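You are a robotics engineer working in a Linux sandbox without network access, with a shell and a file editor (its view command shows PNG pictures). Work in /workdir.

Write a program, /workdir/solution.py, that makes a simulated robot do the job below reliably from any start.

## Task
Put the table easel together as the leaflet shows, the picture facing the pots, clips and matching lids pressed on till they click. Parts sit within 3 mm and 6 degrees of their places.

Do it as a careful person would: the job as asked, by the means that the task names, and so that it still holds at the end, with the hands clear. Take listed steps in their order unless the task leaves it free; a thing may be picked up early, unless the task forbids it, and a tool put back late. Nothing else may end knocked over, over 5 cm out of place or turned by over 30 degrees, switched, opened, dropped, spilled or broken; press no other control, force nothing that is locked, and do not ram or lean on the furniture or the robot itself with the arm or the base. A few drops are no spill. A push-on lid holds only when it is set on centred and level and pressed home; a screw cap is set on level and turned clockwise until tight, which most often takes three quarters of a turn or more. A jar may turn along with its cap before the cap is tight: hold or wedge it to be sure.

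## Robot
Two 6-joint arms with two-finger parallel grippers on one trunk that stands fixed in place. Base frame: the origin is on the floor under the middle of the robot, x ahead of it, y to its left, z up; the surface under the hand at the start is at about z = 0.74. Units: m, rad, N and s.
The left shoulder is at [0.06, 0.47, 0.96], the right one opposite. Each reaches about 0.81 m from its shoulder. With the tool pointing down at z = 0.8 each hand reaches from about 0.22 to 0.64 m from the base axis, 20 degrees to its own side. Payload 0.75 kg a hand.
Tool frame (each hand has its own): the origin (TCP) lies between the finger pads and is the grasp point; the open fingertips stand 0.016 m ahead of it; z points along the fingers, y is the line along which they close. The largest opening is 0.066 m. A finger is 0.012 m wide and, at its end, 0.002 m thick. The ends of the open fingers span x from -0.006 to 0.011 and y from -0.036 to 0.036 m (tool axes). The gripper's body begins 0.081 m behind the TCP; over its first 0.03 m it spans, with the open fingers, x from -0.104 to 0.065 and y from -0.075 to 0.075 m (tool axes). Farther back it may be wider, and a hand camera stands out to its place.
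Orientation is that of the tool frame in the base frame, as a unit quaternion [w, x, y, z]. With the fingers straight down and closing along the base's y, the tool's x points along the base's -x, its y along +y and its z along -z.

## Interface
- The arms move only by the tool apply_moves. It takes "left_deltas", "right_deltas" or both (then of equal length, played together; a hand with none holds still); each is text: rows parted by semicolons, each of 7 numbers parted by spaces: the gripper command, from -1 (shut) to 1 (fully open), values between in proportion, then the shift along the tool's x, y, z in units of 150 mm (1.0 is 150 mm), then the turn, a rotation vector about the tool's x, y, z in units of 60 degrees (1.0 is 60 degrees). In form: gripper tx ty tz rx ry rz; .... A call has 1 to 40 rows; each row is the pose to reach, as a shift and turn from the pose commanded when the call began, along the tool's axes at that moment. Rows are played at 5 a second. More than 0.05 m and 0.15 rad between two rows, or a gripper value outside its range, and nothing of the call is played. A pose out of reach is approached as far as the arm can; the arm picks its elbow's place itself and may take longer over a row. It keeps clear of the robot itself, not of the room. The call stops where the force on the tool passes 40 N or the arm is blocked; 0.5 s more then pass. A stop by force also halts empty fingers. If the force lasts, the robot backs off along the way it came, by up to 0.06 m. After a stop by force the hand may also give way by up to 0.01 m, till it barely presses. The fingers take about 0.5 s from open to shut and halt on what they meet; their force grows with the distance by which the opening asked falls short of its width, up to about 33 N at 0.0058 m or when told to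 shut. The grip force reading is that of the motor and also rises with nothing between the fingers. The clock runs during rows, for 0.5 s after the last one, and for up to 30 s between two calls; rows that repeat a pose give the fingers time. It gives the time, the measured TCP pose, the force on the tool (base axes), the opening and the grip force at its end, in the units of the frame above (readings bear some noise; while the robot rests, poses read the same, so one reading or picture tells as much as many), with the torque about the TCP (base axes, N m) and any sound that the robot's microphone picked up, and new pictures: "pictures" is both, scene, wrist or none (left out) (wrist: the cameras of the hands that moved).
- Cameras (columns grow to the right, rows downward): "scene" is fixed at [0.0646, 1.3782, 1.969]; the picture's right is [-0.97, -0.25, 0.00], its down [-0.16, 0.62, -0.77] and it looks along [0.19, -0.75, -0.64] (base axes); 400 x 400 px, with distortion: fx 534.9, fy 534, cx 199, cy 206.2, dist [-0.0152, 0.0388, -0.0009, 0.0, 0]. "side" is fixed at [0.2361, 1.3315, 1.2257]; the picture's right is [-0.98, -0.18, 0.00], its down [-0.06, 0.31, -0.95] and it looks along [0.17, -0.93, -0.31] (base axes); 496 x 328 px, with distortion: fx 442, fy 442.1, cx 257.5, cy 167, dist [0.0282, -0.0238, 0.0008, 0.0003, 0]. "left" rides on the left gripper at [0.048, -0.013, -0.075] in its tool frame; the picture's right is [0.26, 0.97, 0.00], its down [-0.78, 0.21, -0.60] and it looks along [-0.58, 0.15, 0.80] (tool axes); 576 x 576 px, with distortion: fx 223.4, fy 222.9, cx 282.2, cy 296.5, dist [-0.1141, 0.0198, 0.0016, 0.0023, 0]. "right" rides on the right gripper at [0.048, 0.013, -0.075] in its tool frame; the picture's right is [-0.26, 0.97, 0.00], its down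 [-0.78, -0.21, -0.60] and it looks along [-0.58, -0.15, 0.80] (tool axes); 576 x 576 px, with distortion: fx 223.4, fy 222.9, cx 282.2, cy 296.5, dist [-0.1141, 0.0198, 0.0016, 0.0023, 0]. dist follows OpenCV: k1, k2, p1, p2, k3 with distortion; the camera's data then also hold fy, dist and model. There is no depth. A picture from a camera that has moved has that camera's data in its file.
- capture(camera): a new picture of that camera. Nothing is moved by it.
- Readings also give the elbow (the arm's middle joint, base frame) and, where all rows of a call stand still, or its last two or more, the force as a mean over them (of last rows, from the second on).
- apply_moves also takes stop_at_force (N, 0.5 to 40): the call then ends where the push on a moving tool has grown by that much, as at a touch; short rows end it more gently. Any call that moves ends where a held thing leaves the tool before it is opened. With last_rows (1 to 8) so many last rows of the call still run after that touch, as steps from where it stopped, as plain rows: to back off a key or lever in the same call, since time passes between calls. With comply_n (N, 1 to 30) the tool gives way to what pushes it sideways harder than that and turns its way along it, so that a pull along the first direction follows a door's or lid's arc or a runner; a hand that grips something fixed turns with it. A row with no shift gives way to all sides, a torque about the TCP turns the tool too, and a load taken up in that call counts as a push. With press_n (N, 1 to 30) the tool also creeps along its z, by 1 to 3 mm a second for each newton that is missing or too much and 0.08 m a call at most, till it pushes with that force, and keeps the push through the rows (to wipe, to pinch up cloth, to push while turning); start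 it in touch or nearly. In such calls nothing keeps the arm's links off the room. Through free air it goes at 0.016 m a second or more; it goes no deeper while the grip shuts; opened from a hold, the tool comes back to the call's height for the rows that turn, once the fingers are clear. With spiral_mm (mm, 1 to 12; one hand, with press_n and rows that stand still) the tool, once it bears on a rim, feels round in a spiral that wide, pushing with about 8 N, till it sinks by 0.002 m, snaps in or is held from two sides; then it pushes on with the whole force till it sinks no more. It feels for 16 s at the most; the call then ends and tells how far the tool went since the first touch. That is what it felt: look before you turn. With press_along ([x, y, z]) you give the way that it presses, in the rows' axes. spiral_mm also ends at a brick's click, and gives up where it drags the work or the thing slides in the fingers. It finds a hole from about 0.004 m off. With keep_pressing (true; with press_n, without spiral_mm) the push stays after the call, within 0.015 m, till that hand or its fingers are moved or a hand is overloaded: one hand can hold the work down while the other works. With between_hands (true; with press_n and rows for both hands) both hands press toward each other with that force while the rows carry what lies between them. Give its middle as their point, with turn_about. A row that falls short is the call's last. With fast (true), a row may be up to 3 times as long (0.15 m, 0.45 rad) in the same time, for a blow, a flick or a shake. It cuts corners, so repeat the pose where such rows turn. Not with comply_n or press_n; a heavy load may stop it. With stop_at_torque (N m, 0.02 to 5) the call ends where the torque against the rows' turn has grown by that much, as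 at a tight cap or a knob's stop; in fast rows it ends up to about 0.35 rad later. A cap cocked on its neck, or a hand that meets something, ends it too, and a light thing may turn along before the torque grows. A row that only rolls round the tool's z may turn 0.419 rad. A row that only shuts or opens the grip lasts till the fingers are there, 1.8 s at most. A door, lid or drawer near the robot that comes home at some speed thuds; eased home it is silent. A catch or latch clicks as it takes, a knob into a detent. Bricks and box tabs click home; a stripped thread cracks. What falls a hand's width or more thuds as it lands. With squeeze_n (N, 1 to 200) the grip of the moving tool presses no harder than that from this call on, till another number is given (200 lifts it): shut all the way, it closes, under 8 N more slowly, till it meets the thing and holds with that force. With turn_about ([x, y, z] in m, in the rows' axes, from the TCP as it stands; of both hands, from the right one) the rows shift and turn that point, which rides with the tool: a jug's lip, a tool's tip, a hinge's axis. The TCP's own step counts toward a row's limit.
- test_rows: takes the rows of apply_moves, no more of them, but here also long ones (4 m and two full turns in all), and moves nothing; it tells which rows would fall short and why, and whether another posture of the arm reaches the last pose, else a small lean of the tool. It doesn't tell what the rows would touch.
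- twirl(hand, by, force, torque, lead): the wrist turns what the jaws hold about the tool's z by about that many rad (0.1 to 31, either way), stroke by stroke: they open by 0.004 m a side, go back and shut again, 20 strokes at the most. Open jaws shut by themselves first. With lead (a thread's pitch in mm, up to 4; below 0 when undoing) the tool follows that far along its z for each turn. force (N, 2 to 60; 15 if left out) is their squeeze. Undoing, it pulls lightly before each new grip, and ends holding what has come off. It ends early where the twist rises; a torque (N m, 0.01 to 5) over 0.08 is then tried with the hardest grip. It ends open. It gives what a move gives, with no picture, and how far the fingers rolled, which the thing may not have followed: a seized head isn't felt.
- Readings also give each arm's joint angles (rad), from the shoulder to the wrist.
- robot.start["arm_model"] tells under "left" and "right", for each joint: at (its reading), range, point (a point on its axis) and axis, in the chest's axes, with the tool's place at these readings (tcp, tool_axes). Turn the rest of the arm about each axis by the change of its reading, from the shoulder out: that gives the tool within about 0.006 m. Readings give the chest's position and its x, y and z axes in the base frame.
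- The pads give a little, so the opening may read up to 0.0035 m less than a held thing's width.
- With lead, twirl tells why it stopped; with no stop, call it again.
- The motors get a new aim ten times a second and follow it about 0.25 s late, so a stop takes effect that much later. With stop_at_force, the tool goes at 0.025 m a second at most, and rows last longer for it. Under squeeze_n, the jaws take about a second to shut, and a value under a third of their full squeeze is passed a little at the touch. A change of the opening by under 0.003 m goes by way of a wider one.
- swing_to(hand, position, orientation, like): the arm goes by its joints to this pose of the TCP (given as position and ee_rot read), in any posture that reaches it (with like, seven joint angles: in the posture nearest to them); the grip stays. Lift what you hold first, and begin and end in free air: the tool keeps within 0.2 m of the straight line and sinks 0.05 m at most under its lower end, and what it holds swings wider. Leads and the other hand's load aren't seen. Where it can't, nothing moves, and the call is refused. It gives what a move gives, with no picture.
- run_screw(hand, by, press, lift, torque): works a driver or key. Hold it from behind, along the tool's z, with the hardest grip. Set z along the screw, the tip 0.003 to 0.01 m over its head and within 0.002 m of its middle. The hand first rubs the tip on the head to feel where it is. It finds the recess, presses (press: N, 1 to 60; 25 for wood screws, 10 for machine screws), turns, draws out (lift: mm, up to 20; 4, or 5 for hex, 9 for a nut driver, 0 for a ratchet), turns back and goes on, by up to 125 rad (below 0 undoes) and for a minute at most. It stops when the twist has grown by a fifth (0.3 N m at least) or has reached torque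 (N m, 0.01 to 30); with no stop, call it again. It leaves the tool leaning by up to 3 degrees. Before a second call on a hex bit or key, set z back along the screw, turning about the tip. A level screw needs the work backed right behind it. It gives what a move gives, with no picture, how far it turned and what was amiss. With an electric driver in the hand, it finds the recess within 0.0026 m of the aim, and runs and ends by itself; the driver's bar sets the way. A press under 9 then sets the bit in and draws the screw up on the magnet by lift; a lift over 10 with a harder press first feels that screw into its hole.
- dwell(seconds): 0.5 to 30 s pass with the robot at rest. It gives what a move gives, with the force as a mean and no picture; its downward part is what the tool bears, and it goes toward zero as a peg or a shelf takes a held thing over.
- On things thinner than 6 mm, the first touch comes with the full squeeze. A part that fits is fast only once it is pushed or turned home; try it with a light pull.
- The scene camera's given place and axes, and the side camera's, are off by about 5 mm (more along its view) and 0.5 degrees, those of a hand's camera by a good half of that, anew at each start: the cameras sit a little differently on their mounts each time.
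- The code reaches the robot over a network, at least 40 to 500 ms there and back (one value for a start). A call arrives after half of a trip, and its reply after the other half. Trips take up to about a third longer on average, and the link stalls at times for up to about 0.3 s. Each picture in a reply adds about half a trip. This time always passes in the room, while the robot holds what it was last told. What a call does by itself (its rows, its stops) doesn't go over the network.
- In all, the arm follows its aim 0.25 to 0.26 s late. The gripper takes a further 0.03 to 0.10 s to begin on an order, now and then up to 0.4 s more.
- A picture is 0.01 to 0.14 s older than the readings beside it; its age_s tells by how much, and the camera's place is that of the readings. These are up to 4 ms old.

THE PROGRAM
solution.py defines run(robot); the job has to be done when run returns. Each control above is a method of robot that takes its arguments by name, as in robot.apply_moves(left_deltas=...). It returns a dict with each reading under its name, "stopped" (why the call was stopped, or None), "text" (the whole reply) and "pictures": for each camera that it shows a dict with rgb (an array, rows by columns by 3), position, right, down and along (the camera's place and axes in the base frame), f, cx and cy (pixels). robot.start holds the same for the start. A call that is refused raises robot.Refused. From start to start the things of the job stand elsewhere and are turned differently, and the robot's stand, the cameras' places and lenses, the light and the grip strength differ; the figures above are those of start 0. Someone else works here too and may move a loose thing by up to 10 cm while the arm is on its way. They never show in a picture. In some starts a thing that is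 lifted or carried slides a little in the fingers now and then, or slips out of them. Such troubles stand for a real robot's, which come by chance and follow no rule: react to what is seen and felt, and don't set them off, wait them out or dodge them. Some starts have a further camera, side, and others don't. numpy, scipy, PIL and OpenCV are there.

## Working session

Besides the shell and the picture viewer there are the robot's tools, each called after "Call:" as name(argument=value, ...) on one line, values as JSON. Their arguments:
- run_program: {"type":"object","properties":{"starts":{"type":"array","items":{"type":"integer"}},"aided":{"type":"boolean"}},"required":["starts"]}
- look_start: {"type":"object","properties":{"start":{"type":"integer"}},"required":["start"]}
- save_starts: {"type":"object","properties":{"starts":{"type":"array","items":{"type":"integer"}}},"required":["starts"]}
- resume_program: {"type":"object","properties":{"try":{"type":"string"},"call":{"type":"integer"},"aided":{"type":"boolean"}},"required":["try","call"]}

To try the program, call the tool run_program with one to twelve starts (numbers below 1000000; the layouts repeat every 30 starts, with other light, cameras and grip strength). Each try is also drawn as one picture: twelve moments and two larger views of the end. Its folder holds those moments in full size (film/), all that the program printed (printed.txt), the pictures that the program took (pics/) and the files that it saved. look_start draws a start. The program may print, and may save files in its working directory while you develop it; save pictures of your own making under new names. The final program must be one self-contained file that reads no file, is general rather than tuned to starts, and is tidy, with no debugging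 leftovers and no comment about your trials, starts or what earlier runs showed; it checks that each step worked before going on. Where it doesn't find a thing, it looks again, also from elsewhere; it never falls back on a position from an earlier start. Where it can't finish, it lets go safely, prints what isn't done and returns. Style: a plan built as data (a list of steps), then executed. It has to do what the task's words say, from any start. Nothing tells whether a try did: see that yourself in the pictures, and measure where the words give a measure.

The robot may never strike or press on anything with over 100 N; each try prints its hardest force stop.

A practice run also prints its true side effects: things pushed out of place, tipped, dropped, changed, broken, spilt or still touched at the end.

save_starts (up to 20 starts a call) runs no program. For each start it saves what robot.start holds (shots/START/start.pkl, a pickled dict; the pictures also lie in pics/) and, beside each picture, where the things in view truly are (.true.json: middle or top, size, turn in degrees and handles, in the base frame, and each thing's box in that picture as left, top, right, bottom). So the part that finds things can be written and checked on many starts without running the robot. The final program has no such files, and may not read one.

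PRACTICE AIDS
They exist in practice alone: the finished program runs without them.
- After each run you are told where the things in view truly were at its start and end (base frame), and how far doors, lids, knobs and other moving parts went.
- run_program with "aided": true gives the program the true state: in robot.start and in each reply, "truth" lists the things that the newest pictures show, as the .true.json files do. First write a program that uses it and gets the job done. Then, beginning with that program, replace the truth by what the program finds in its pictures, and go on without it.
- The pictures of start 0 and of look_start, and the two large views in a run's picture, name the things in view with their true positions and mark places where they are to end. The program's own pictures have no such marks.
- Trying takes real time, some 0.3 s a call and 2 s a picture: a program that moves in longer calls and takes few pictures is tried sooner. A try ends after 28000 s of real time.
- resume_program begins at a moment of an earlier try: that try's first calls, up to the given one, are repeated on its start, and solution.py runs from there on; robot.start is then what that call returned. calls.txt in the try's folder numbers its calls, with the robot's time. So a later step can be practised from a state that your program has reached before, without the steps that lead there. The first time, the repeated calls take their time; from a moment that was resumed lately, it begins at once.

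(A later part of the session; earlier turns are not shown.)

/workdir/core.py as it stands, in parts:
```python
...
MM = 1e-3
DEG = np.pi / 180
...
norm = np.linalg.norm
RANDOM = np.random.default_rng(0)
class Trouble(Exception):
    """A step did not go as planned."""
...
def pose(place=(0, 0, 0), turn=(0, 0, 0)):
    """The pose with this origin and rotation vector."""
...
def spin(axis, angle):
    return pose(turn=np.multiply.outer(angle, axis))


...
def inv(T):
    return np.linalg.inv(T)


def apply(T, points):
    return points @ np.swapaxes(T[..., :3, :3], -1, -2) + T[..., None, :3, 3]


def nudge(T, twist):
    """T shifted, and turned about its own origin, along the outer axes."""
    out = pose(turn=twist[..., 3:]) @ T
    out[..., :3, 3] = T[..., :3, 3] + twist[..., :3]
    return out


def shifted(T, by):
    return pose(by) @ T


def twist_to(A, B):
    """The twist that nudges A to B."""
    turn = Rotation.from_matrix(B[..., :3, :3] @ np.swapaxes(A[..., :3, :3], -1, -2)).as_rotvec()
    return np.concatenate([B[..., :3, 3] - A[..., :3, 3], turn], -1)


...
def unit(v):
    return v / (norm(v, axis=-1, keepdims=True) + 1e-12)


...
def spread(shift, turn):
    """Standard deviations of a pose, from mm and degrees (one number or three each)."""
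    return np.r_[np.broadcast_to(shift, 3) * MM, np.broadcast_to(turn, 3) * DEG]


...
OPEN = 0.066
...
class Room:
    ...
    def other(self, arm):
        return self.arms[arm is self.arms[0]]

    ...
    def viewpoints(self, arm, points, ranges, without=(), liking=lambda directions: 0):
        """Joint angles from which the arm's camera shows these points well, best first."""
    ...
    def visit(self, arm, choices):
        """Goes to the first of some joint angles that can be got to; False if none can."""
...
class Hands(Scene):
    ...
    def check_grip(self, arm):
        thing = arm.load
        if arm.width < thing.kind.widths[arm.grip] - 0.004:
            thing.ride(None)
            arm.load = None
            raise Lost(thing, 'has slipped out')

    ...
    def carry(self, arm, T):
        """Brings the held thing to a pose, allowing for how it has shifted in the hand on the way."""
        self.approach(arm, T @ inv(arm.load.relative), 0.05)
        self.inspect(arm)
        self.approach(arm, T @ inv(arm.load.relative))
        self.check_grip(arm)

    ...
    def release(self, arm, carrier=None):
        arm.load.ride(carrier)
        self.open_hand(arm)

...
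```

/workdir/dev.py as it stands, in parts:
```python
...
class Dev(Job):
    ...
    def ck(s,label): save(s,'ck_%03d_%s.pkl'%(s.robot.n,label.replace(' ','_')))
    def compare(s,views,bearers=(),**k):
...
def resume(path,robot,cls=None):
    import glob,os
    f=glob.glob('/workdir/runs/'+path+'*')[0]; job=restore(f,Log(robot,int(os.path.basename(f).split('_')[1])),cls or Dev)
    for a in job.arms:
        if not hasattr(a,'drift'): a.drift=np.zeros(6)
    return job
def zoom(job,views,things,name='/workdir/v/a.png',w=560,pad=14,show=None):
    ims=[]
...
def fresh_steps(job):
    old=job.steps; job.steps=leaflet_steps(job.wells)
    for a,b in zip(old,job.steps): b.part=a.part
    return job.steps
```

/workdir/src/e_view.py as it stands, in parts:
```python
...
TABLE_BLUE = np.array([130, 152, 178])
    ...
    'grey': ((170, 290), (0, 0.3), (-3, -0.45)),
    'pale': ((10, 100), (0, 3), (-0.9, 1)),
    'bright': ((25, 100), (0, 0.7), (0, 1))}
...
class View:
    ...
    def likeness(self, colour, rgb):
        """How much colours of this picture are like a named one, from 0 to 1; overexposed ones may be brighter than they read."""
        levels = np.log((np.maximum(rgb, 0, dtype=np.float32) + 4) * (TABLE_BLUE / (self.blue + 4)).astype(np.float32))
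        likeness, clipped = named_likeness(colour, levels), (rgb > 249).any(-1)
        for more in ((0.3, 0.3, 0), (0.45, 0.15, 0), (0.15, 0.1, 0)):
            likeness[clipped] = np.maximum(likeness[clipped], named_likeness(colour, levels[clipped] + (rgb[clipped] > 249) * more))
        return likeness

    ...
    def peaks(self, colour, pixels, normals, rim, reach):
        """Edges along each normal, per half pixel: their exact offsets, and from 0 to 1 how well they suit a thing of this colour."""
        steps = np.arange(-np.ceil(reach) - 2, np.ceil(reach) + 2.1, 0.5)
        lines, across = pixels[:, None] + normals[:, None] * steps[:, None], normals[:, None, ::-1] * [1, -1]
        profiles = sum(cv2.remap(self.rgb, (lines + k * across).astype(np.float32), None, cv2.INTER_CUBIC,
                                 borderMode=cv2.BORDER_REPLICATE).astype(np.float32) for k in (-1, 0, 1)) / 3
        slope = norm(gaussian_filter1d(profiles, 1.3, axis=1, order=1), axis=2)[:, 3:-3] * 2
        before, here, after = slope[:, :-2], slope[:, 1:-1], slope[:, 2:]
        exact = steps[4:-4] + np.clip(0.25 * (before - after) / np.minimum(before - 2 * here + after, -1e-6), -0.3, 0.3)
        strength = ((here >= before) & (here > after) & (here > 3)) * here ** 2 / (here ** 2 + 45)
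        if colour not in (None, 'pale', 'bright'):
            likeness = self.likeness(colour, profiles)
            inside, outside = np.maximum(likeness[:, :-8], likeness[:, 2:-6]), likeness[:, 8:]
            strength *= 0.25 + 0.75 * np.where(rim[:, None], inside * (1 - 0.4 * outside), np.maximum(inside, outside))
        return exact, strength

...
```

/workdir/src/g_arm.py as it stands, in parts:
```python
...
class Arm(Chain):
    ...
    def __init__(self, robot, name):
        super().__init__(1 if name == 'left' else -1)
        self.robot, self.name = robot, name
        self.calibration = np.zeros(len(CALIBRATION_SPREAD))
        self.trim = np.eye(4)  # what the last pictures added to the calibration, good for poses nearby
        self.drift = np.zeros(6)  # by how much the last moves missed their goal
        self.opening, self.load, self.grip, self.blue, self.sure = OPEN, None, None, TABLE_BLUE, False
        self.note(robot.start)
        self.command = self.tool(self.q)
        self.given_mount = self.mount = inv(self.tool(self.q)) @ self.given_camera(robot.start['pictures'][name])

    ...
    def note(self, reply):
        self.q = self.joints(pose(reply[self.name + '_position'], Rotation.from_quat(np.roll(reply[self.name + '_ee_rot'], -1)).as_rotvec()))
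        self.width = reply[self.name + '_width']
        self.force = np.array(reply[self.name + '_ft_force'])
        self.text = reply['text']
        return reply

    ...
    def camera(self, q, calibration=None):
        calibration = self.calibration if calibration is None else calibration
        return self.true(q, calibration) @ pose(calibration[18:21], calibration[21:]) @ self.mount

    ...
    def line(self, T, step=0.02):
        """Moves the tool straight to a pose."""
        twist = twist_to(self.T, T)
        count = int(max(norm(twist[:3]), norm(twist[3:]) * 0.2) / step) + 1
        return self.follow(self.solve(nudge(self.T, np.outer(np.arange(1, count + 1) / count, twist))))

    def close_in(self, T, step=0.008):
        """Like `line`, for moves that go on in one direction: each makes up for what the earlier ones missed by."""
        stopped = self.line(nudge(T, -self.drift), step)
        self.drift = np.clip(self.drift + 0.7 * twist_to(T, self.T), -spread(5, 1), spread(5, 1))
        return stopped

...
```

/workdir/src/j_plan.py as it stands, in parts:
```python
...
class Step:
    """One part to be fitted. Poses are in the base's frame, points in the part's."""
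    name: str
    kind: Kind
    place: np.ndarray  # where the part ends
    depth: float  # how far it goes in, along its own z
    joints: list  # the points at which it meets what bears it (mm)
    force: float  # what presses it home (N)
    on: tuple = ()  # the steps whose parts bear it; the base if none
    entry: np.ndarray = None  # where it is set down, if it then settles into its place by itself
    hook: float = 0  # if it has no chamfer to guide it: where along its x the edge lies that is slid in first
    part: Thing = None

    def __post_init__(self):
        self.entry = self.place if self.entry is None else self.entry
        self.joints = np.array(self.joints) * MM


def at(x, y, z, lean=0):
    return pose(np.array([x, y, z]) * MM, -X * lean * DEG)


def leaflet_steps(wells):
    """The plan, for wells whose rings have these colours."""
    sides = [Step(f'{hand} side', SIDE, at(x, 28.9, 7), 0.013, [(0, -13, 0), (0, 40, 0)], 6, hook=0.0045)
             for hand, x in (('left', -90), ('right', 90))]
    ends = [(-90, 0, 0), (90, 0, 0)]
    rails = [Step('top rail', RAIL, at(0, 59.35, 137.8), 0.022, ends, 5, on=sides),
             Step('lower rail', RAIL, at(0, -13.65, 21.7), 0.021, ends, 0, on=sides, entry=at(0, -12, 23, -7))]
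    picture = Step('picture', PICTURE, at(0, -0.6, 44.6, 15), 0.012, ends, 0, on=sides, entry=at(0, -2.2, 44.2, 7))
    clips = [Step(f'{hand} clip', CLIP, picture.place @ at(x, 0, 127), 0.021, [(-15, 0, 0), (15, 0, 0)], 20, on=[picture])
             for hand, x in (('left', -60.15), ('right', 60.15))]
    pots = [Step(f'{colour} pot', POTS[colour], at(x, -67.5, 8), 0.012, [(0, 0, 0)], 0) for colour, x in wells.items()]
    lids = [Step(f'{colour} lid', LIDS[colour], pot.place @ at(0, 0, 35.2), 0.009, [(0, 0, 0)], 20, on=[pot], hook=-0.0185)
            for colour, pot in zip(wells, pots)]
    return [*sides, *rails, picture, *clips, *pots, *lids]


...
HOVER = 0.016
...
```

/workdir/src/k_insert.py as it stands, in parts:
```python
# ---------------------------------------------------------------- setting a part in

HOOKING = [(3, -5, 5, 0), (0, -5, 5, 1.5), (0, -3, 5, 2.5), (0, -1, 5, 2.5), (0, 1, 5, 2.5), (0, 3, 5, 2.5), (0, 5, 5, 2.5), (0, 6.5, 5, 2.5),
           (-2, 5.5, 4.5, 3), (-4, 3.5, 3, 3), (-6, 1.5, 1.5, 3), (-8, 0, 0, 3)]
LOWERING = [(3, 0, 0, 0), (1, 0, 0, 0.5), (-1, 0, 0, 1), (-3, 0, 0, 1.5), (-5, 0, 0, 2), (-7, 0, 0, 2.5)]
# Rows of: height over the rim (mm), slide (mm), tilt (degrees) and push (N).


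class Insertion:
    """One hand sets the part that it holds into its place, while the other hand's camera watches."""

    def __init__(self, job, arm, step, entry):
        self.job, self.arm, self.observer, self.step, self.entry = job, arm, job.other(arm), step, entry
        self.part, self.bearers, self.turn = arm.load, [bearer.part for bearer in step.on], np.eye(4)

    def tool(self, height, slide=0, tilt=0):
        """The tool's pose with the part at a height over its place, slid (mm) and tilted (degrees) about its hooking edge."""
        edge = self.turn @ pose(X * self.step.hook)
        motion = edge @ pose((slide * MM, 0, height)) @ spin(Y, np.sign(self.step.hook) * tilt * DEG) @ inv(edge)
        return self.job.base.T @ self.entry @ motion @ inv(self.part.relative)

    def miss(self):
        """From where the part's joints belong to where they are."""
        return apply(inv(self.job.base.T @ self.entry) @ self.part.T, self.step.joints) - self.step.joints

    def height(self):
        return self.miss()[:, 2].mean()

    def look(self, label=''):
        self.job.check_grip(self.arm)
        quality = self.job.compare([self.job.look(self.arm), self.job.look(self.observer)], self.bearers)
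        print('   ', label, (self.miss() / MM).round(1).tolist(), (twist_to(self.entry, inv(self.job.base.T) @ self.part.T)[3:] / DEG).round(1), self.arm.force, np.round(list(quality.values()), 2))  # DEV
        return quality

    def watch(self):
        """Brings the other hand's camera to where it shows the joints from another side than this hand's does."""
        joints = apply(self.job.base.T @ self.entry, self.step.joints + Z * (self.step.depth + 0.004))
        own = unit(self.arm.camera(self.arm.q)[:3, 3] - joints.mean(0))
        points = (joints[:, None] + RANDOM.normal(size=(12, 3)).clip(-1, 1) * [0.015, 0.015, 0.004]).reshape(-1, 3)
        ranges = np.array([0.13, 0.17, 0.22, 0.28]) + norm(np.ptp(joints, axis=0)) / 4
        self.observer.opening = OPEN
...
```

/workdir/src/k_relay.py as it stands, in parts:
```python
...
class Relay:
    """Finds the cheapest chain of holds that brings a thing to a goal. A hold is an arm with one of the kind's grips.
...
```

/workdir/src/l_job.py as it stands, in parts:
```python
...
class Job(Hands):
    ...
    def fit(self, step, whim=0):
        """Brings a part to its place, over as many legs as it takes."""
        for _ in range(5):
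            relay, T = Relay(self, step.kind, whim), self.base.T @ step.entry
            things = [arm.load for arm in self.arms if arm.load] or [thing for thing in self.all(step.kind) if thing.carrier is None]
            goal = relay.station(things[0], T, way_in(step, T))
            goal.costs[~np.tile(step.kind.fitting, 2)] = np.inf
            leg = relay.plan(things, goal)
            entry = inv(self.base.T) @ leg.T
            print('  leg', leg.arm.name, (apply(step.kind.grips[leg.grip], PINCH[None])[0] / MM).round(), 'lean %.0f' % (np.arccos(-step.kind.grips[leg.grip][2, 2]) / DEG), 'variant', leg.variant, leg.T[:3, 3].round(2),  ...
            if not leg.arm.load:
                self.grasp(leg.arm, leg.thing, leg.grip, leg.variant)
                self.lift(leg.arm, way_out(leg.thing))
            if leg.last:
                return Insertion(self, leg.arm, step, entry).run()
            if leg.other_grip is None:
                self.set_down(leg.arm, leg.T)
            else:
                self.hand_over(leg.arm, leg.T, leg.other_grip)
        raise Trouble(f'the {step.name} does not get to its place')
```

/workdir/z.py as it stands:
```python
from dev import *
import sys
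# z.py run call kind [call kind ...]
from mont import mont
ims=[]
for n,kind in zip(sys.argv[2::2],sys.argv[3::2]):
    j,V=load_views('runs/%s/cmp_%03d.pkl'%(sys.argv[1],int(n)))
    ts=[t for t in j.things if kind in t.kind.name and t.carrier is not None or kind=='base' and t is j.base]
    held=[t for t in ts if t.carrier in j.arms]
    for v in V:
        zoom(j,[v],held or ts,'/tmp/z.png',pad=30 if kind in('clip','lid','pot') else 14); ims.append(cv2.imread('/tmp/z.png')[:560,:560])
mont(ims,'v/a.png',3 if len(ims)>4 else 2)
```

View /workdir/v/a.png

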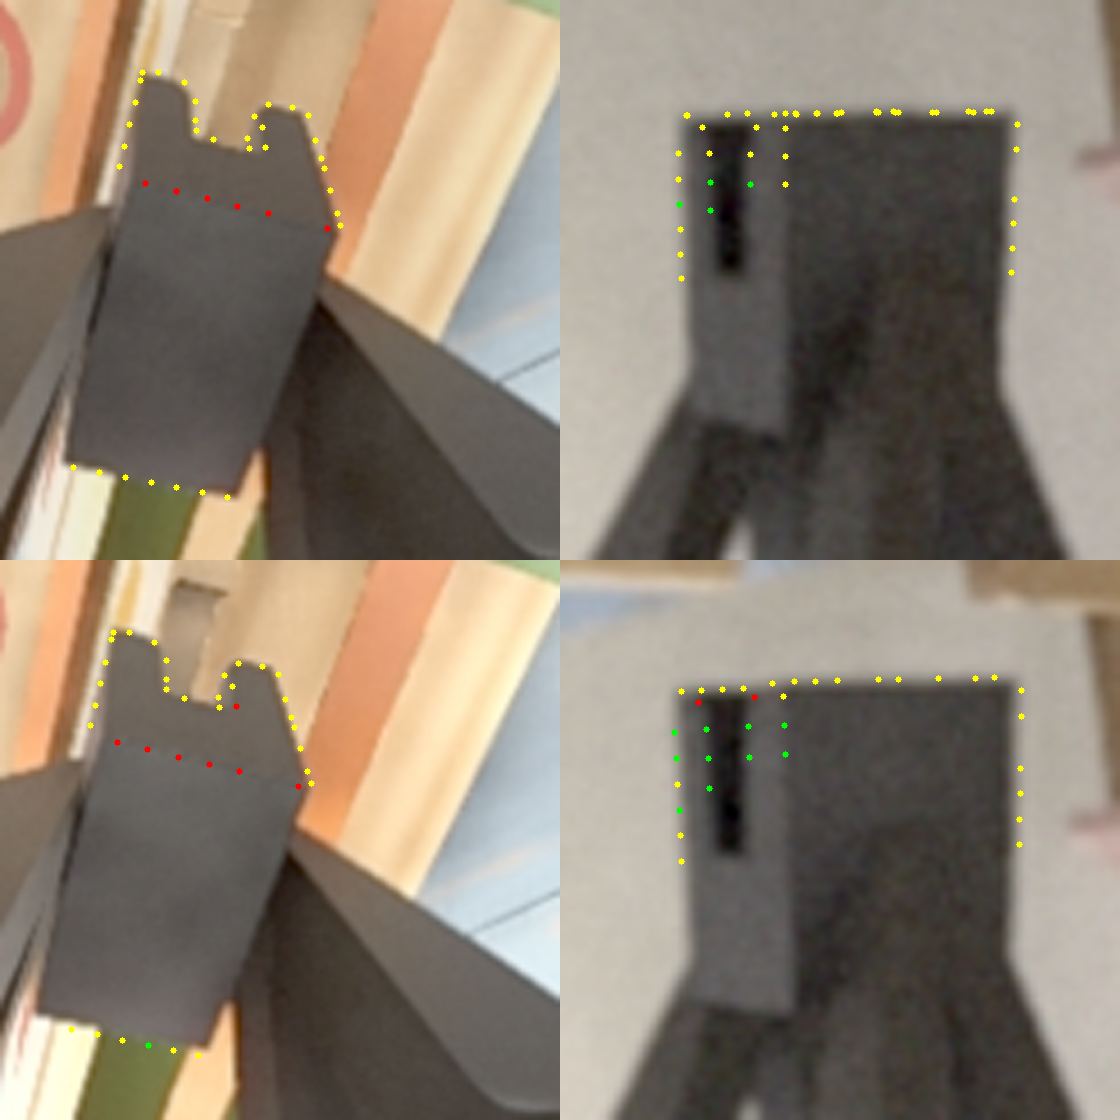

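```bash
cd /workdir
python3 - <<'EOF'
p='src/e_view.py'; s=open(p).read()
s=s.replace("""    'pale': (""","""    'dark': ((0, 360), (0, 0.4), (-4, -0.45)),
    'pale': (""")
s=s.replace("likeness = self.likeness(colour, profiles)","likeness = self.likeness('dark' if colour == 'grey' else colour, profiles)")
open(p,'w').write(s)

p='src/g_arm.py'; s=open(p).read()
s=s.replace("""        self.force = np.array(reply[self.name + '_ft_force'])
        self.text = reply['text']
""","""        self.force = np.array(reply[self.name + '_ft_force'])  # DEV
        self.clicks += any(sound in line for line in reply['text'].splitlines() if line.startswith('heard') for sound in ('snap', 'click'))
""")
s=s.replace("self.blue, self.sure = OPEN, None, None, TABLE_BLUE, False","self.blue, self.sure, self.clicks = OPEN, None, None, TABLE_BLUE, False, 0")
open(p,'w').write(s)

p='src/j_plan.py'; s=open(p).read()
s=s.replace("""        self.joints = np.array(self.joints) * MM
""","""        self.joints = np.array(self.joints) * MM

    def error(self):
        \"\"\"The twist from the part's place to where it is.\"\"\"
        twists = twist_to(self.place, self.part.relative @ self.kind.symmetries)
        return twists[norm(twists[:, 3:], axis=1).argmin()] * [1, 1, 1, 1, 1, not self.kind.round]

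    def give(self):
        \"\"\"The motion by which the place follows the one part that bears it.\"\"\"
        return nudge(self.on[0].place, self.on[0].error()) @ inv(self.on[0].place) if len(self.on) == 1 else np.eye(4)
""")
s=s.replace("    force: float  # what presses it home (N)\n","    force: float  # the most that it takes to press it home (N)\n")
s=s.replace("    part: Thing = None\n","    clicks: bool = False\n    part: Thing = None\n")
s=s.replace("at(0, -0.6, 44.6, 15), 0.012, ends, 0, on=sides, entry=at(0, -2.2, 44.2, 7))","at(0, -2.2, 44.6, 16), 0.012, ends, 0, on=sides, entry=at(0, -1.8, 44.2, 7))")
s=s.replace("20, on=[picture])","20, on=[picture], clicks=True)").replace("on=[pot], hook=-0.0185)","on=[pot], hook=-0.0185, clicks=True)")
open(p,'w').write(s)

open('src/k_insert.py','w').write('''# ---------------------------------------------------------------- setting a part in

HOOKING = [(3, -5, 5, 0), (0, -5, 5, 1.5), (0, -3, 5, 2.5), (0, -1, 5, 2.5), (0, 1, 5, 2.5), (0, 3, 5, 2.5), (0, 5, 5, 2.5), (0, 6.5, 5, 2.5),
           (-2, 5.5, 4.5, 3), (-4, 3.5, 3, 3), (-6, 1.5, 1.5, 3), (-8, 0, 0, 3)]
LOWERING = [(1, 0, 0, 0), (-1, 0, 0, 0), (-3, 0, 0, 0), (-5, 0, 0, 0), (-7, 0, 0, 0.5), (-8, 0, 0, 1)]
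# Rows of: height over the rim (mm), slide (mm), tilt (degrees) and push (N).


class Insertion:
    """One hand sets the part that it holds into its place, while the other hand's camera watches."""

    def __init__(self, job, arm, step, entry):
        self.job, self.arm, self.observer, self.step, self.entry = job, arm, job.other(arm), step, entry
        self.part, self.bearers, self.turn, self.give = arm.load, [bearer.part for bearer in step.on], np.eye(4), step.give()
        self.rows = HOOKING if step.hook else LOWERING

    @property
    def target(self):
        return self.job.base.T @ self.give @ self.entry

    def tool(self, height, slide=0, tilt=0):
        """The tool's pose with the part at a height over its place, slid (mm) and tilted (degrees) about its hooking edge."""
        edge = self.turn @ pose(X * self.step.hook)
        motion = edge @ pose((slide * MM, 0, height)) @ spin(Y, np.sign(self.step.hook) * tilt * DEG) @ inv(edge)
        return self.target @ motion @ inv(self.part.relative)

    def miss(self):
        """From where the part's joints belong to where they are."""
        return apply(inv(self.target) @ self.part.T, self.step.joints) - self.step.joints

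    def height(self):
        return self.miss()[:, 2].max()

    def say(self, label, quality={}):  # DEV
        print('    %-6s' % label, (self.miss() / MM).round(1).tolist(), (twist_to(np.eye(4), inv(self.target) @ self.part.T)[3:] / DEG).round(1), self.arm.force, np.round(list(quality.values()), 2))  # DEV

    def look(self):
        self.job.check_grip(self.arm)
        quality = self.job.compare([self.job.look(self.arm), self.job.look(self.observer)], self.bearers)
        self.say('look', quality)  # DEV

    def watch(self):
        """Brings the other hand's camera to where it shows the joints from another side than this hand's does."""
        joints = apply(self.target, self.step.joints + Z * (self.step.depth + 0.004))
        own = unit(self.arm.camera(self.arm.q)[:3, 3] - joints.mean(0))
        points = (joints[:, None] + RANDOM.normal(size=(12, 3)).clip(-1, 1) * [0.015, 0.015, 0.004]).reshape(-1, 3)
        ranges = np.array([0.13, 0.17, 0.22, 0.28]) + norm(np.ptp(joints, axis=0)) / 4
        self.observer.opening = OPEN
        self.job.visit(self.observer, self.job.viewpoints(self.observer, points, ranges, [self.part], lambda sight: -0.6 * abs(sight @ own)))

    def press(self, poses, forces):
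        return self.arm.press(poses, -self.target[:3, 2], forces)

    def enter(self):
        """Lowers the part from where it hovers until it is some way in. False if it has landed on the rim."""
        arm, depth = self.arm, self.step.depth
        self.look()
        self.give = self.step.give()
        arm.line(self.tool(depth + 0.014, *self.rows[0][1:3]), 0.008)
        self.say('line')  # DEV
        arm.drift = np.zeros(6)
        for height in (0.011, 0.008, 0.005):
            arm.close_in(self.tool(depth + height, *self.rows[0][1:3]))
            self.say('close')  # DEV
        self.press([self.tool(depth + height * MM, slide, tilt) for height, slide, tilt, _ in self.rows], [row[3] for row in self.rows])
        self.say('in')  # DEV
        self.look()
        return self.height() < depth - 0.0025

    def seat(self):
        """Lowers the part the rest of the way and presses, ever harder, until it is home. False if it does not get there."""
        arm, step = self.arm, self.step
        heights = np.linspace(self.height(), 0, int(max(self.height(), 0) / 0.003) + 2)
        self.press([self.tool(height) for height in heights], np.linspace(0, 2, len(heights)))
        self.say('down')  # DEV
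        for force in range(5, step.force + 1, 5):
            if arm.clicks if step.clicks else self.height() < 0.001:
                break
            self.press([self.tool(0)] * 3, [force - 2, force, force])
            self.say('push%d' % force)  # DEV
        self.press([self.tool(self.miss()[:, 2].mean())], [0])
        return arm.clicks or not step.clicks

    def run(self):
        job, arm, step = self.job, self.arm, self.step
        job.carry(arm, self.tool(step.depth + HOVER) @ self.part.relative)
        self.watch()
        job.ck('hover')  # DEV
        arm.clicks = 0
        for _ in range(5):
            if self.enter() and self.seat():
                break
            arm.line(shifted(arm.T, self.target[:3, 2] * (step.depth + HOVER - self.height())), 0.008)
            self.turn = self.turn @ spin(Z, np.pi)
        else:
            raise Trouble(f'the {step.name} does not go in')
        job.release(arm, job.base)
        step.part = self.part
        self.part.relative = step.place @ inv(step.entry) @ self.part.relative
        quality = job.compare([job.look(arm), job.look(self.observer)], [*self.bearers, self.part])
        print('    left', (step.error() / spread(1, 1)).round(1), np.round(list(quality.values()), 2))  # DEV
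''')
p='src/l_job.py'; s=open(p).read()
s=s.replace("relay, T = Relay(self, step.kind, whim), self.base.T @ step.entry","relay, T = Relay(self, step.kind, whim), self.base.T @ step.give() @ step.entry")
s=s.replace("entry = inv(self.base.T) @ leg.T","entry = step.entry @ inv(T) @ leg.T")
open(p,'w').write(s)
p='dev.py'; s=open(p).read()
s=s.replace("        if not hasattr(a,'drift'): a.drift=np.zeros(6)\n","        if not hasattr(a,'drift'): a.drift=np.zeros(6)\n        a.clicks=0\n")
open(p,'w').write(s)
EOF
python3 build.py; cat > solution.py <<'EOF'
import sys,time
sys.path.insert(0,'/workdir')
from dev import *
def run(robot):
    j=resume('027_start0/ck_218',robot)
    st=fresh_steps(j); st[4].part.relative=at(0,-2.5,44.6,16.2)
    print(list(robot.start))
    try:
        for step in st[5:]:
            print(step.name); j.fit(step); j.ck(step.name)
    finally: j.ck('fail')
EOF
```

```text
(no output)
```

Call:
resume_program(try="027_start0", call=218)

```text
start 0: the program ran to its end; ended at 855 s after 230 calls; force stops 0; side effects: none; picture: runs/028_start0/film.png
truly, at the start (base frame, m): easel base middle [0.438, 0.041, 0.75], turned -92.0 degrees; green easel side middle [0.505, -0.204, 0.833], turned -89.0 degrees; green easel side middle [0.507, -0.274, 0.833], turned -89.0 degrees; orange cross rail middle [0.29, 0.259, 0.757], turned -85.0 degrees; orange cross rail middle [0.551, 0.375, 0.757], turned 119.0 degrees; picture board middle [0.511, 0.344, 0.828], turned -73.0 degrees; yellow paint pot middle [0.671, -0.292, 0.762], turned 22.0 degrees; red paint pot middle [0.412, -0.136, 0.762], turned 108.0 degrees; brown paint pot middle [0.389, -0.249, 0.762], turned -18.0 degrees; black picture clip middle [0.614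, 0.217, 0.755], turned -111.0 degrees; black picture clip middle [0.372, 0.461, 0.755], turned -168.0 degrees; yellow pot lid middle [0.221, 0.157, 0.746], turned -146.0 degrees; red pot lid middle [0.267, 0.013, 0.746], turned 0.0 degrees; brown pot lid middle [0.28, -0.119, 0.746], turned -168.0 degrees; slotted rest middle [0.461, 0.329, 0.753], turned -73.0 degrees; slotted block middle [0.517, -0.239, 0.755], turned -89.0 degrees
truly, at the end (base frame, m): easel base middle [0.438, 0.059, 0.75], turned -53.0 degrees; green easel side middle [0.408, 0.148, 0.823], turned -53.0 degrees; green easel side middle [0.515, 0.004, 0.823], turned -53.0 degrees; orange cross rail middle [0.486, 0.094, 0.895], turned 127.0 degrees; orange cross rail middle [0.427, 0.05, 0.779], turned -53.0 degrees; picture board middle [0.45, 0.069, 0.855], turned -53.0 degrees; yellow paint pot middle [0.339, 0.078, 0.768], turned 25.0 degrees; red paint pot middle [0.384, 0.018, 0.768], turned -47.0 degrees; brown paint pot middle [0.429, -0.041, 0.768], turned -177.0 degrees; black picture clip middle [0.503, 0.033, 0.92], turned -53.0 degrees; black picture clip middle [0.431, 0.13, 0.92], turned 127.0 degrees; yellow pot lid middle [0.339, 0.078, 0.789], turned 131.0 degrees; red pot lid middle [0.384, 0.018, 0.789], turned 157.0 degrees; brown pot lid middle [0.429, -0.041, 0.789], turned 110.0 degrees; slotted block middle [0.517, -0.238, 0.755], turned -89.0 degrees; easel leaflet middle [0.778, 0.045, 0.873], turned -99.0 degrees
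-0.1   0.1  -0.0]
    look   [[-1.0, 0.2, 21.9]] [-1.3  1.1  0.3] [ 2.4 -3.6  5. ] [0.9  0.76 0.79]
    line   [[-4.7, 0.1, 25.3]] [-0.2 -5.1  0.3] [ 10.7 -15.5  -5. ] []
    close  [[-5.4, 0.9, 22.1]] [ 0.2 -5.   0.1] [ 2.2 -2.2  4.4] []
    close  [[-6.2, -0.8, 16.6]] [-0.2 -4.8  0.1] [-6.4 10.7  2.5] []
    close  [[-2.8, 1.3, 18.2]] [ 0.1 -5.4 -0.1] [-7.4 12.   1. ] []
   #386 apply_moves stopped: None ['heard: snap']
    in     [[1.0, 0.9, 2.8]] [ 0.4 -0.   0.1] [-8.8 14.4  7.1] []
    look   [[1.8, -0.4, 2.4]] [0.1 1.3 0.2] [-8.8 14.4  7.1] [0.89 0.58 0.74]
    down   [[1.5, 0.7, 2.3]] [ 0.1 -0.   0.3] [ 3.8 -4.5 14.8] []
    left [ 0.5 -0.  -1.2  0.   0.1 -0. ] [0.91 0.56 0.82]
red lid
  leg left [0. 0. 8.] lean 0 variant 20 [0.38 0.03 0.78] True None
  #397 confirm red lid True [  0.0  -0.3  -0.4 |  0.6   0.2   0.1]
  #399 confirm red lid True [ -0.1  -0.3  -0.1 |  0.1   0.0  -0.0]
    look   [[1.0, 0.4, 19.6]] [-0.1 -1.5  0.5] [ 1.9 -3.6  4.1] [0.89 0.58 0.73]
    line   [[-3.9, -1.1, 24.0]] [-0.  -5.2  0.3] [-14.7  20.8   0.6] []
    close  [[-5.1, -0.2, 20.8]] [ 0.1 -4.8  0. ] [ 4.9 -6.2  3.2] []
    close  [[-5.1, -0.0, 18.7]] [-0.  -5.2  0. ] [-14.1  21.2  -0.1] []
    close  [[-5.1, 0.2, 15.7]] [ 0. -5. -0.] [  8.9 -15.3   0.8] []
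   #413 apply_moves stopped: None ['heard: snap']
    in     [[0.3, -0.8, 3.7]] [-0.   0.1  0.2] [ 11.9 -18.4  -1. ] []
    look   [[-0.5, -0.2, 3.4]] [ 0.9 -0.6  0.2] [ 11.9 -18.4  -1. ] [0.86 0.54 0.76]
    down   [[-0.9, -0.7, 3.2]] [-0.1  0.   0.1] [ 4.  -5.4 12.3] []
    left [ 0.7  0.1 -0.6  0.4 -0.1  0. ] [0.88 0.49 0.81]
brown lid
  leg right [0. 0. 8.] lean 5 variant 19 [ 0.43 -0.03  0.78] True None
  #423 confirm brown lid True [ -0.1  -2.1  -2.2 | -2.9   0.6  -0.0]
  #425 confirm brown lid True [  0.0   0.6   1.8 |  0.9   0.0  -0.0]
    look   [[-1.7, -1.2, 25.9]] [0.1 0.8 0.5] [-15.1 -18.9   1.6] [0.95 0.64 0.76]
    line   [[-5.0, 1.2, 24.2]] [ 0.  -4.8  0.2] [-17.6 -22.1   0.6] []
    close  [[-4.9, 1.1, 21.1]] [ 0.1 -5.2 -0.2] [-18.9 -23.    0.3] []
    close  [[-4.4, -0.5, 18.4]] [ 0.2 -5.   0.1] [7.6 6.8 2.6] []
    close  [[-5.0, -0.2, 14.7]] [-0.1 -4.9  0. ] [-5.8 -6.4  3.7] []
   #440 apply_moves stopped: None ['heard: snap']
    in     [[-0.5, -0.5, 3.6]] [-0.2  0.2 -0.1] [14.7 19.3 -0.3] []
    look   [[-0.2, -1.2, 4.2]] [ 0.2  0.4 -0.1] [14.7 19.3 -0.3] [0.95 0.   0.64]
    down   [[-1.3, 0.5, 4.0]] [-0.1  0.5 -0.2] [ 2.   4.  13.3] []
    left [-0.4  0.2 -0.7 -0.2 -0.3 -0. ] [0.95 0.   0.7 ]
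```

```bash
cd /workdir; head -75 runs/028_start0/printed.txt | cut -c1-220
```

```text
['stopped', 'text', 'clock', 'left_position', 'left_ee_rot', 'left_ft_force', 'left_ft_torque', 'left_width', 'left_grasp_force', 'left_joint angles', 'left_elbow', 'right_position', 'right_ee_rot', 'right_ft_force', 'ri
left clip
  leg left [ 0.  0. 20.] lean 0 variant 0 [0.42 0.14 0.91] True None
  #220 confirm clip True [  0.4   0.1  -0.5 | -0.2   0.2  -0.8]
  #222 confirm clip True [ -0.0  -0.0  -0.5 | -0.2  -0.0   0.3]
    look   [[3.5, 1.8, 37.6], [3.5, 1.8, 37.8]] [-0.6 -0.4  0. ] [-18.8  12.9  -4.8] [0.95 0.92 0.8 ]
    line   [[1.7, 0.2, 33.9], [1.7, 0.2, 33.8]] [-0.2  0.1 -0.1] [ 23.  -15.9   4.7] []
    close  [[1.2, 0.4, 32.3], [1.2, 0.4, 32.2]] [-0.2  0.1  0.1] [ 21.7 -15.2   5. ] []
    close  [[0.8, 0.4, 28.5], [0.8, 0.3, 28.6]] [ 0.2 -0.2 -0.2] [ 22.2 -14.9   4.2] []
    close  [[0.7, -1.0, 28.0], [0.7, -0.9, 28.2]] [ 0.  -0.4  0.2] [12.8 -9.  -0.3] []
    in     [[-2.1, 0.0, 8.8], [-2.1, -0.0, 8.7]] [-0.2  0.3 -0.1] [10.8 -7.6  5.1] []
    look   [[-2.0, 0.5, 7.9], [-2.1, 0.3, 7.7]] [ 0.1  0.5 -0.3] [10.8 -7.6  5.1] [0.94 0.93 0.73]
   #239 apply_moves stopped: None ['heard: snap']
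    down   [[-0.8, -0.6, -0.2], [-0.8, -0.6, -0.3]] [-0.3  0.2 -0. ] [15.1 -7.8 17.4] []
    left [-0.8 -0.8  0.1 -0.8  0.1 -0.2] [0.94 0.94 0.77]
right clip
  leg left [ 0.  0. 20.] lean 15 variant 0 [0.59 0.34 0.74] False None
  #247 confirm clip True [  0.8  -0.3  -1.3 |  0.2  -0.0   0.4]
  #249 confirm clip True [  0.0   0.1  -0.0 |  0.1   0.1  -0.1]
  #260 confirm clip True [ -0.2  -0.8  -1.3 |  0.4   0.1  -0.1]
  leg left [ 0.  0. 20.] lean 30 variant 0 [0.49 0.04 0.91] True None
  #262 confirm clip True [ -1.0  -1.9   0.1 |  0.0  -0.3   0.2]
  #264 confirm clip True [ -0.2   0.3   1.4 | -0.4  -0.2   0.1]
    look   [[-2.7, 2.0, 38.6], [-2.7, 1.8, 39.2]] [ 0.1 -1.  -0.2] [-19.7  15.4  -4.9] [0.92 0.83 0.83]
    line   [[-1.1, 0.6, 34.7], [-1.1, 0.7, 34.7]] [ 0.1 -0.   0.3] [ 22.1 -16.3   2. ] []
    close  [[-1.2, 0.1, 34.8], [-1.2, 0.3, 34.7]] [0.  0.2 0.2] [ 21.8 -15.    2.7] []
    close  [[0.1, 0.3, 25.0], [0.1, 0.1, 25.0]] [ 0.  -0.  -0.3] [ 18.5 -11.8   2.1] []
    close  [[0.6, -0.1, 27.6], [0.6, 0.1, 27.7]] [ 0.1 -0.2  0.3] [-7.4  4.6 -7.7] []
    in     [[-0.5, -0.4, 9.3], [-0.5, -0.6, 9.3]] [ 0.3 -0.  -0.3] [ 4.5 -1.9  5.6] []
    look   [[-1.3, 0.1, 9.1], [-1.3, -0.1, 9.5]] [-0.4 -0.8 -0.4] [ 4.5 -1.9  5.6] [0.92 0.82 0.77]
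    down   [[-3.1, -1.8, 3.9], [-3.1, -1.9, 3.5]] [ 0.1  0.7 -0.1] [16.6 -8.8 13.2] []
    push5  [[-2.5, -1.9, 3.7], [-2.5, -1.8, 3.3]] [0.2 0.8 0.2] [ 17.9 -10.   14.1] []
   #283 apply_moves stopped: None ['heard: snap']
    push10 [[1.4, 0.7, -0.9], [1.4, 0.6, -0.9]] [ 0.  -0.1 -0.2] [ 1.6  1.7 10.2] []
    left [-1.9 -0.5  0.  -1.5  0.4 -1. ] [0.92 0.79 0.7 ]
yellow pot
  leg right [ 0.  0. 25.] lean 30 variant 13 [0.33 0.09 0.75] True None
  #290 confirm yellow pot True [  0.3  -0.5   1.4 | -0.2   1.2   0.4]
  #292 confirm yellow pot True [ -0.0  -0.1   0.1 | -0.2   0.2   0.1]
    look   [[0.6, -0.5, 25.6]] [ 0.1 -0.2 -0.2] [0.5 4.4 4.2] [0.89 0.64]
    line   [[-0.6, 0.9, 24.8]] [ 0.4 -0.1  0.1] [ 2.6 11.2 -5.7] []
    close  [[-2.0, 0.4, 25.1]] [ 0.1  0.2 -0. ] [-0.6  1.8 -0.4] []
    close  [[0.7, 0.6, 16.8]] [ 0.1 -0.2  0.1] [1.1 3.7 4.5] []
    close  [[0.2, 0.2, 16.5]] [-0.1  0.   0.1] [ 1.9  5.1 -3.5] []
    in     [[0.1, -0.4, 3.0]] [ 0. -0. -0.] [-0.1 -2.1  3.7] []
    look   [[-0.0, -0.0, 3.3]] [ 0.2  0.3 -0.1] [-0.1 -2.1  3.7] [0.88 0.56]
    down   [[0.9, -0.4, -1.9]] [ 0.  -0.  -0.2] [ -5.5 -16.5   4.4] []
    left [-0.8  0.2 -2.7 -1.4  0.1 -0. ] [0.91 0.78]
red pot
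  leg right [ 0.  0. 25.] lean 5 variant 1 [0.38 0.03 0.75] True None
  #317 confirm red pot True [  0.5  -0.4  -0.7 |  0.5   0.9  -0.0]
  #319 confirm red pot True [ -0.2  -0.4   0.3 | -0.6   0.4  -0.0]
    look   [[-1.1, -0.2, 27.8]] [-0.  -0.2  0.3] [-10.9 -20.4   1.4] [0.9  0.67]
    line   [[1.1, 2.6, 24.2]] [ 0.3 -0.2 -0.1] [15.1 24.7 -4.7] []
    close  [[-0.7, -0.3, 25.1]] [-0.1  0.5 -0.1] [ -7.  -14.    2.6] []
    close  [[1.5, -0.0, 18.6]] [ 0.2 -0.5 -0.1] [-13.3 -22.1   0.8] []
    close  [[1.9, 1.0, 12.9]] [ 0.  -0.3  0.3] [ 8.2 14.6  0.2] []
    in     [[-0.1, 1.3, 2.5]] [ 0.3  0.1 -0.4] [1.5 1.9 3.5] []
    look   [[0.4, -0.2, 1.8]] [ 0.1 -0.2 -0.3] [1.5 1.9 3.5] [0.89 0.64]
    down   [[0.6, 1.1, -3.5]] [ 0.2 -0.3  0.1] [-3.2 -3.   5.8] []
    left [ 0.2  1.6 -2.9  1.1 -0.7  0. ] [0.92 0.82]
brown pot
  leg right [ 0.  0. 25.] lean 5 variant 0 [ 0.42 -0.03  0.75] True None
  #343 confirm brown pot True [  0.3  -0.6   0.1 |  0.5   0.4   0.0]
  #345 confirm brown pot True [  0.2  -0.3  -0.1 | -0.0   0.2   0.0]
    look   [[-1.6, -3.5, 28.0]] [-0.9  0.2 -0.1] [-12.6 -15.5   2.4] [0.91 0.67]
    line   [[1.5, 1.6, 23.2]] [ 0.1 -0.3 -0.2] [ 9.7 11.  -2.7] []
    close  [[0.1, 0.0, 22.2]] [-0.1 -0.  -0.1] [-12.5 -16.    2.3] []
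    close  [[-1.8, -0.7, 22.0]] [-0.1  0.4  0. ] [-0.8 -1.6  4.7] []
    close  [[3.8, 1.4, 13.4]] [ 0.2 -0.7 -0. ] [3.3 3.6 4.5] []
    in     [[0.3, 1.1, 1.7]] [0.2 0.1 0.1] [-1.9 -2.5  3.8] []
    look   [[0.7, -0.0, 1.6]] [0.4 0.3 0.1] [-1.9 -2.5  3.8] [0.9  0.62]
    down   [[0.2, 1.5, -2.7]] [ 0.3 -0.1 -0. ] [ -8.3 -10.3   4.7] []
    left [ 0.8  1.5 -3.6  0.4 -1.7 -0. ] [0.93 0.76]
yellow lid
```

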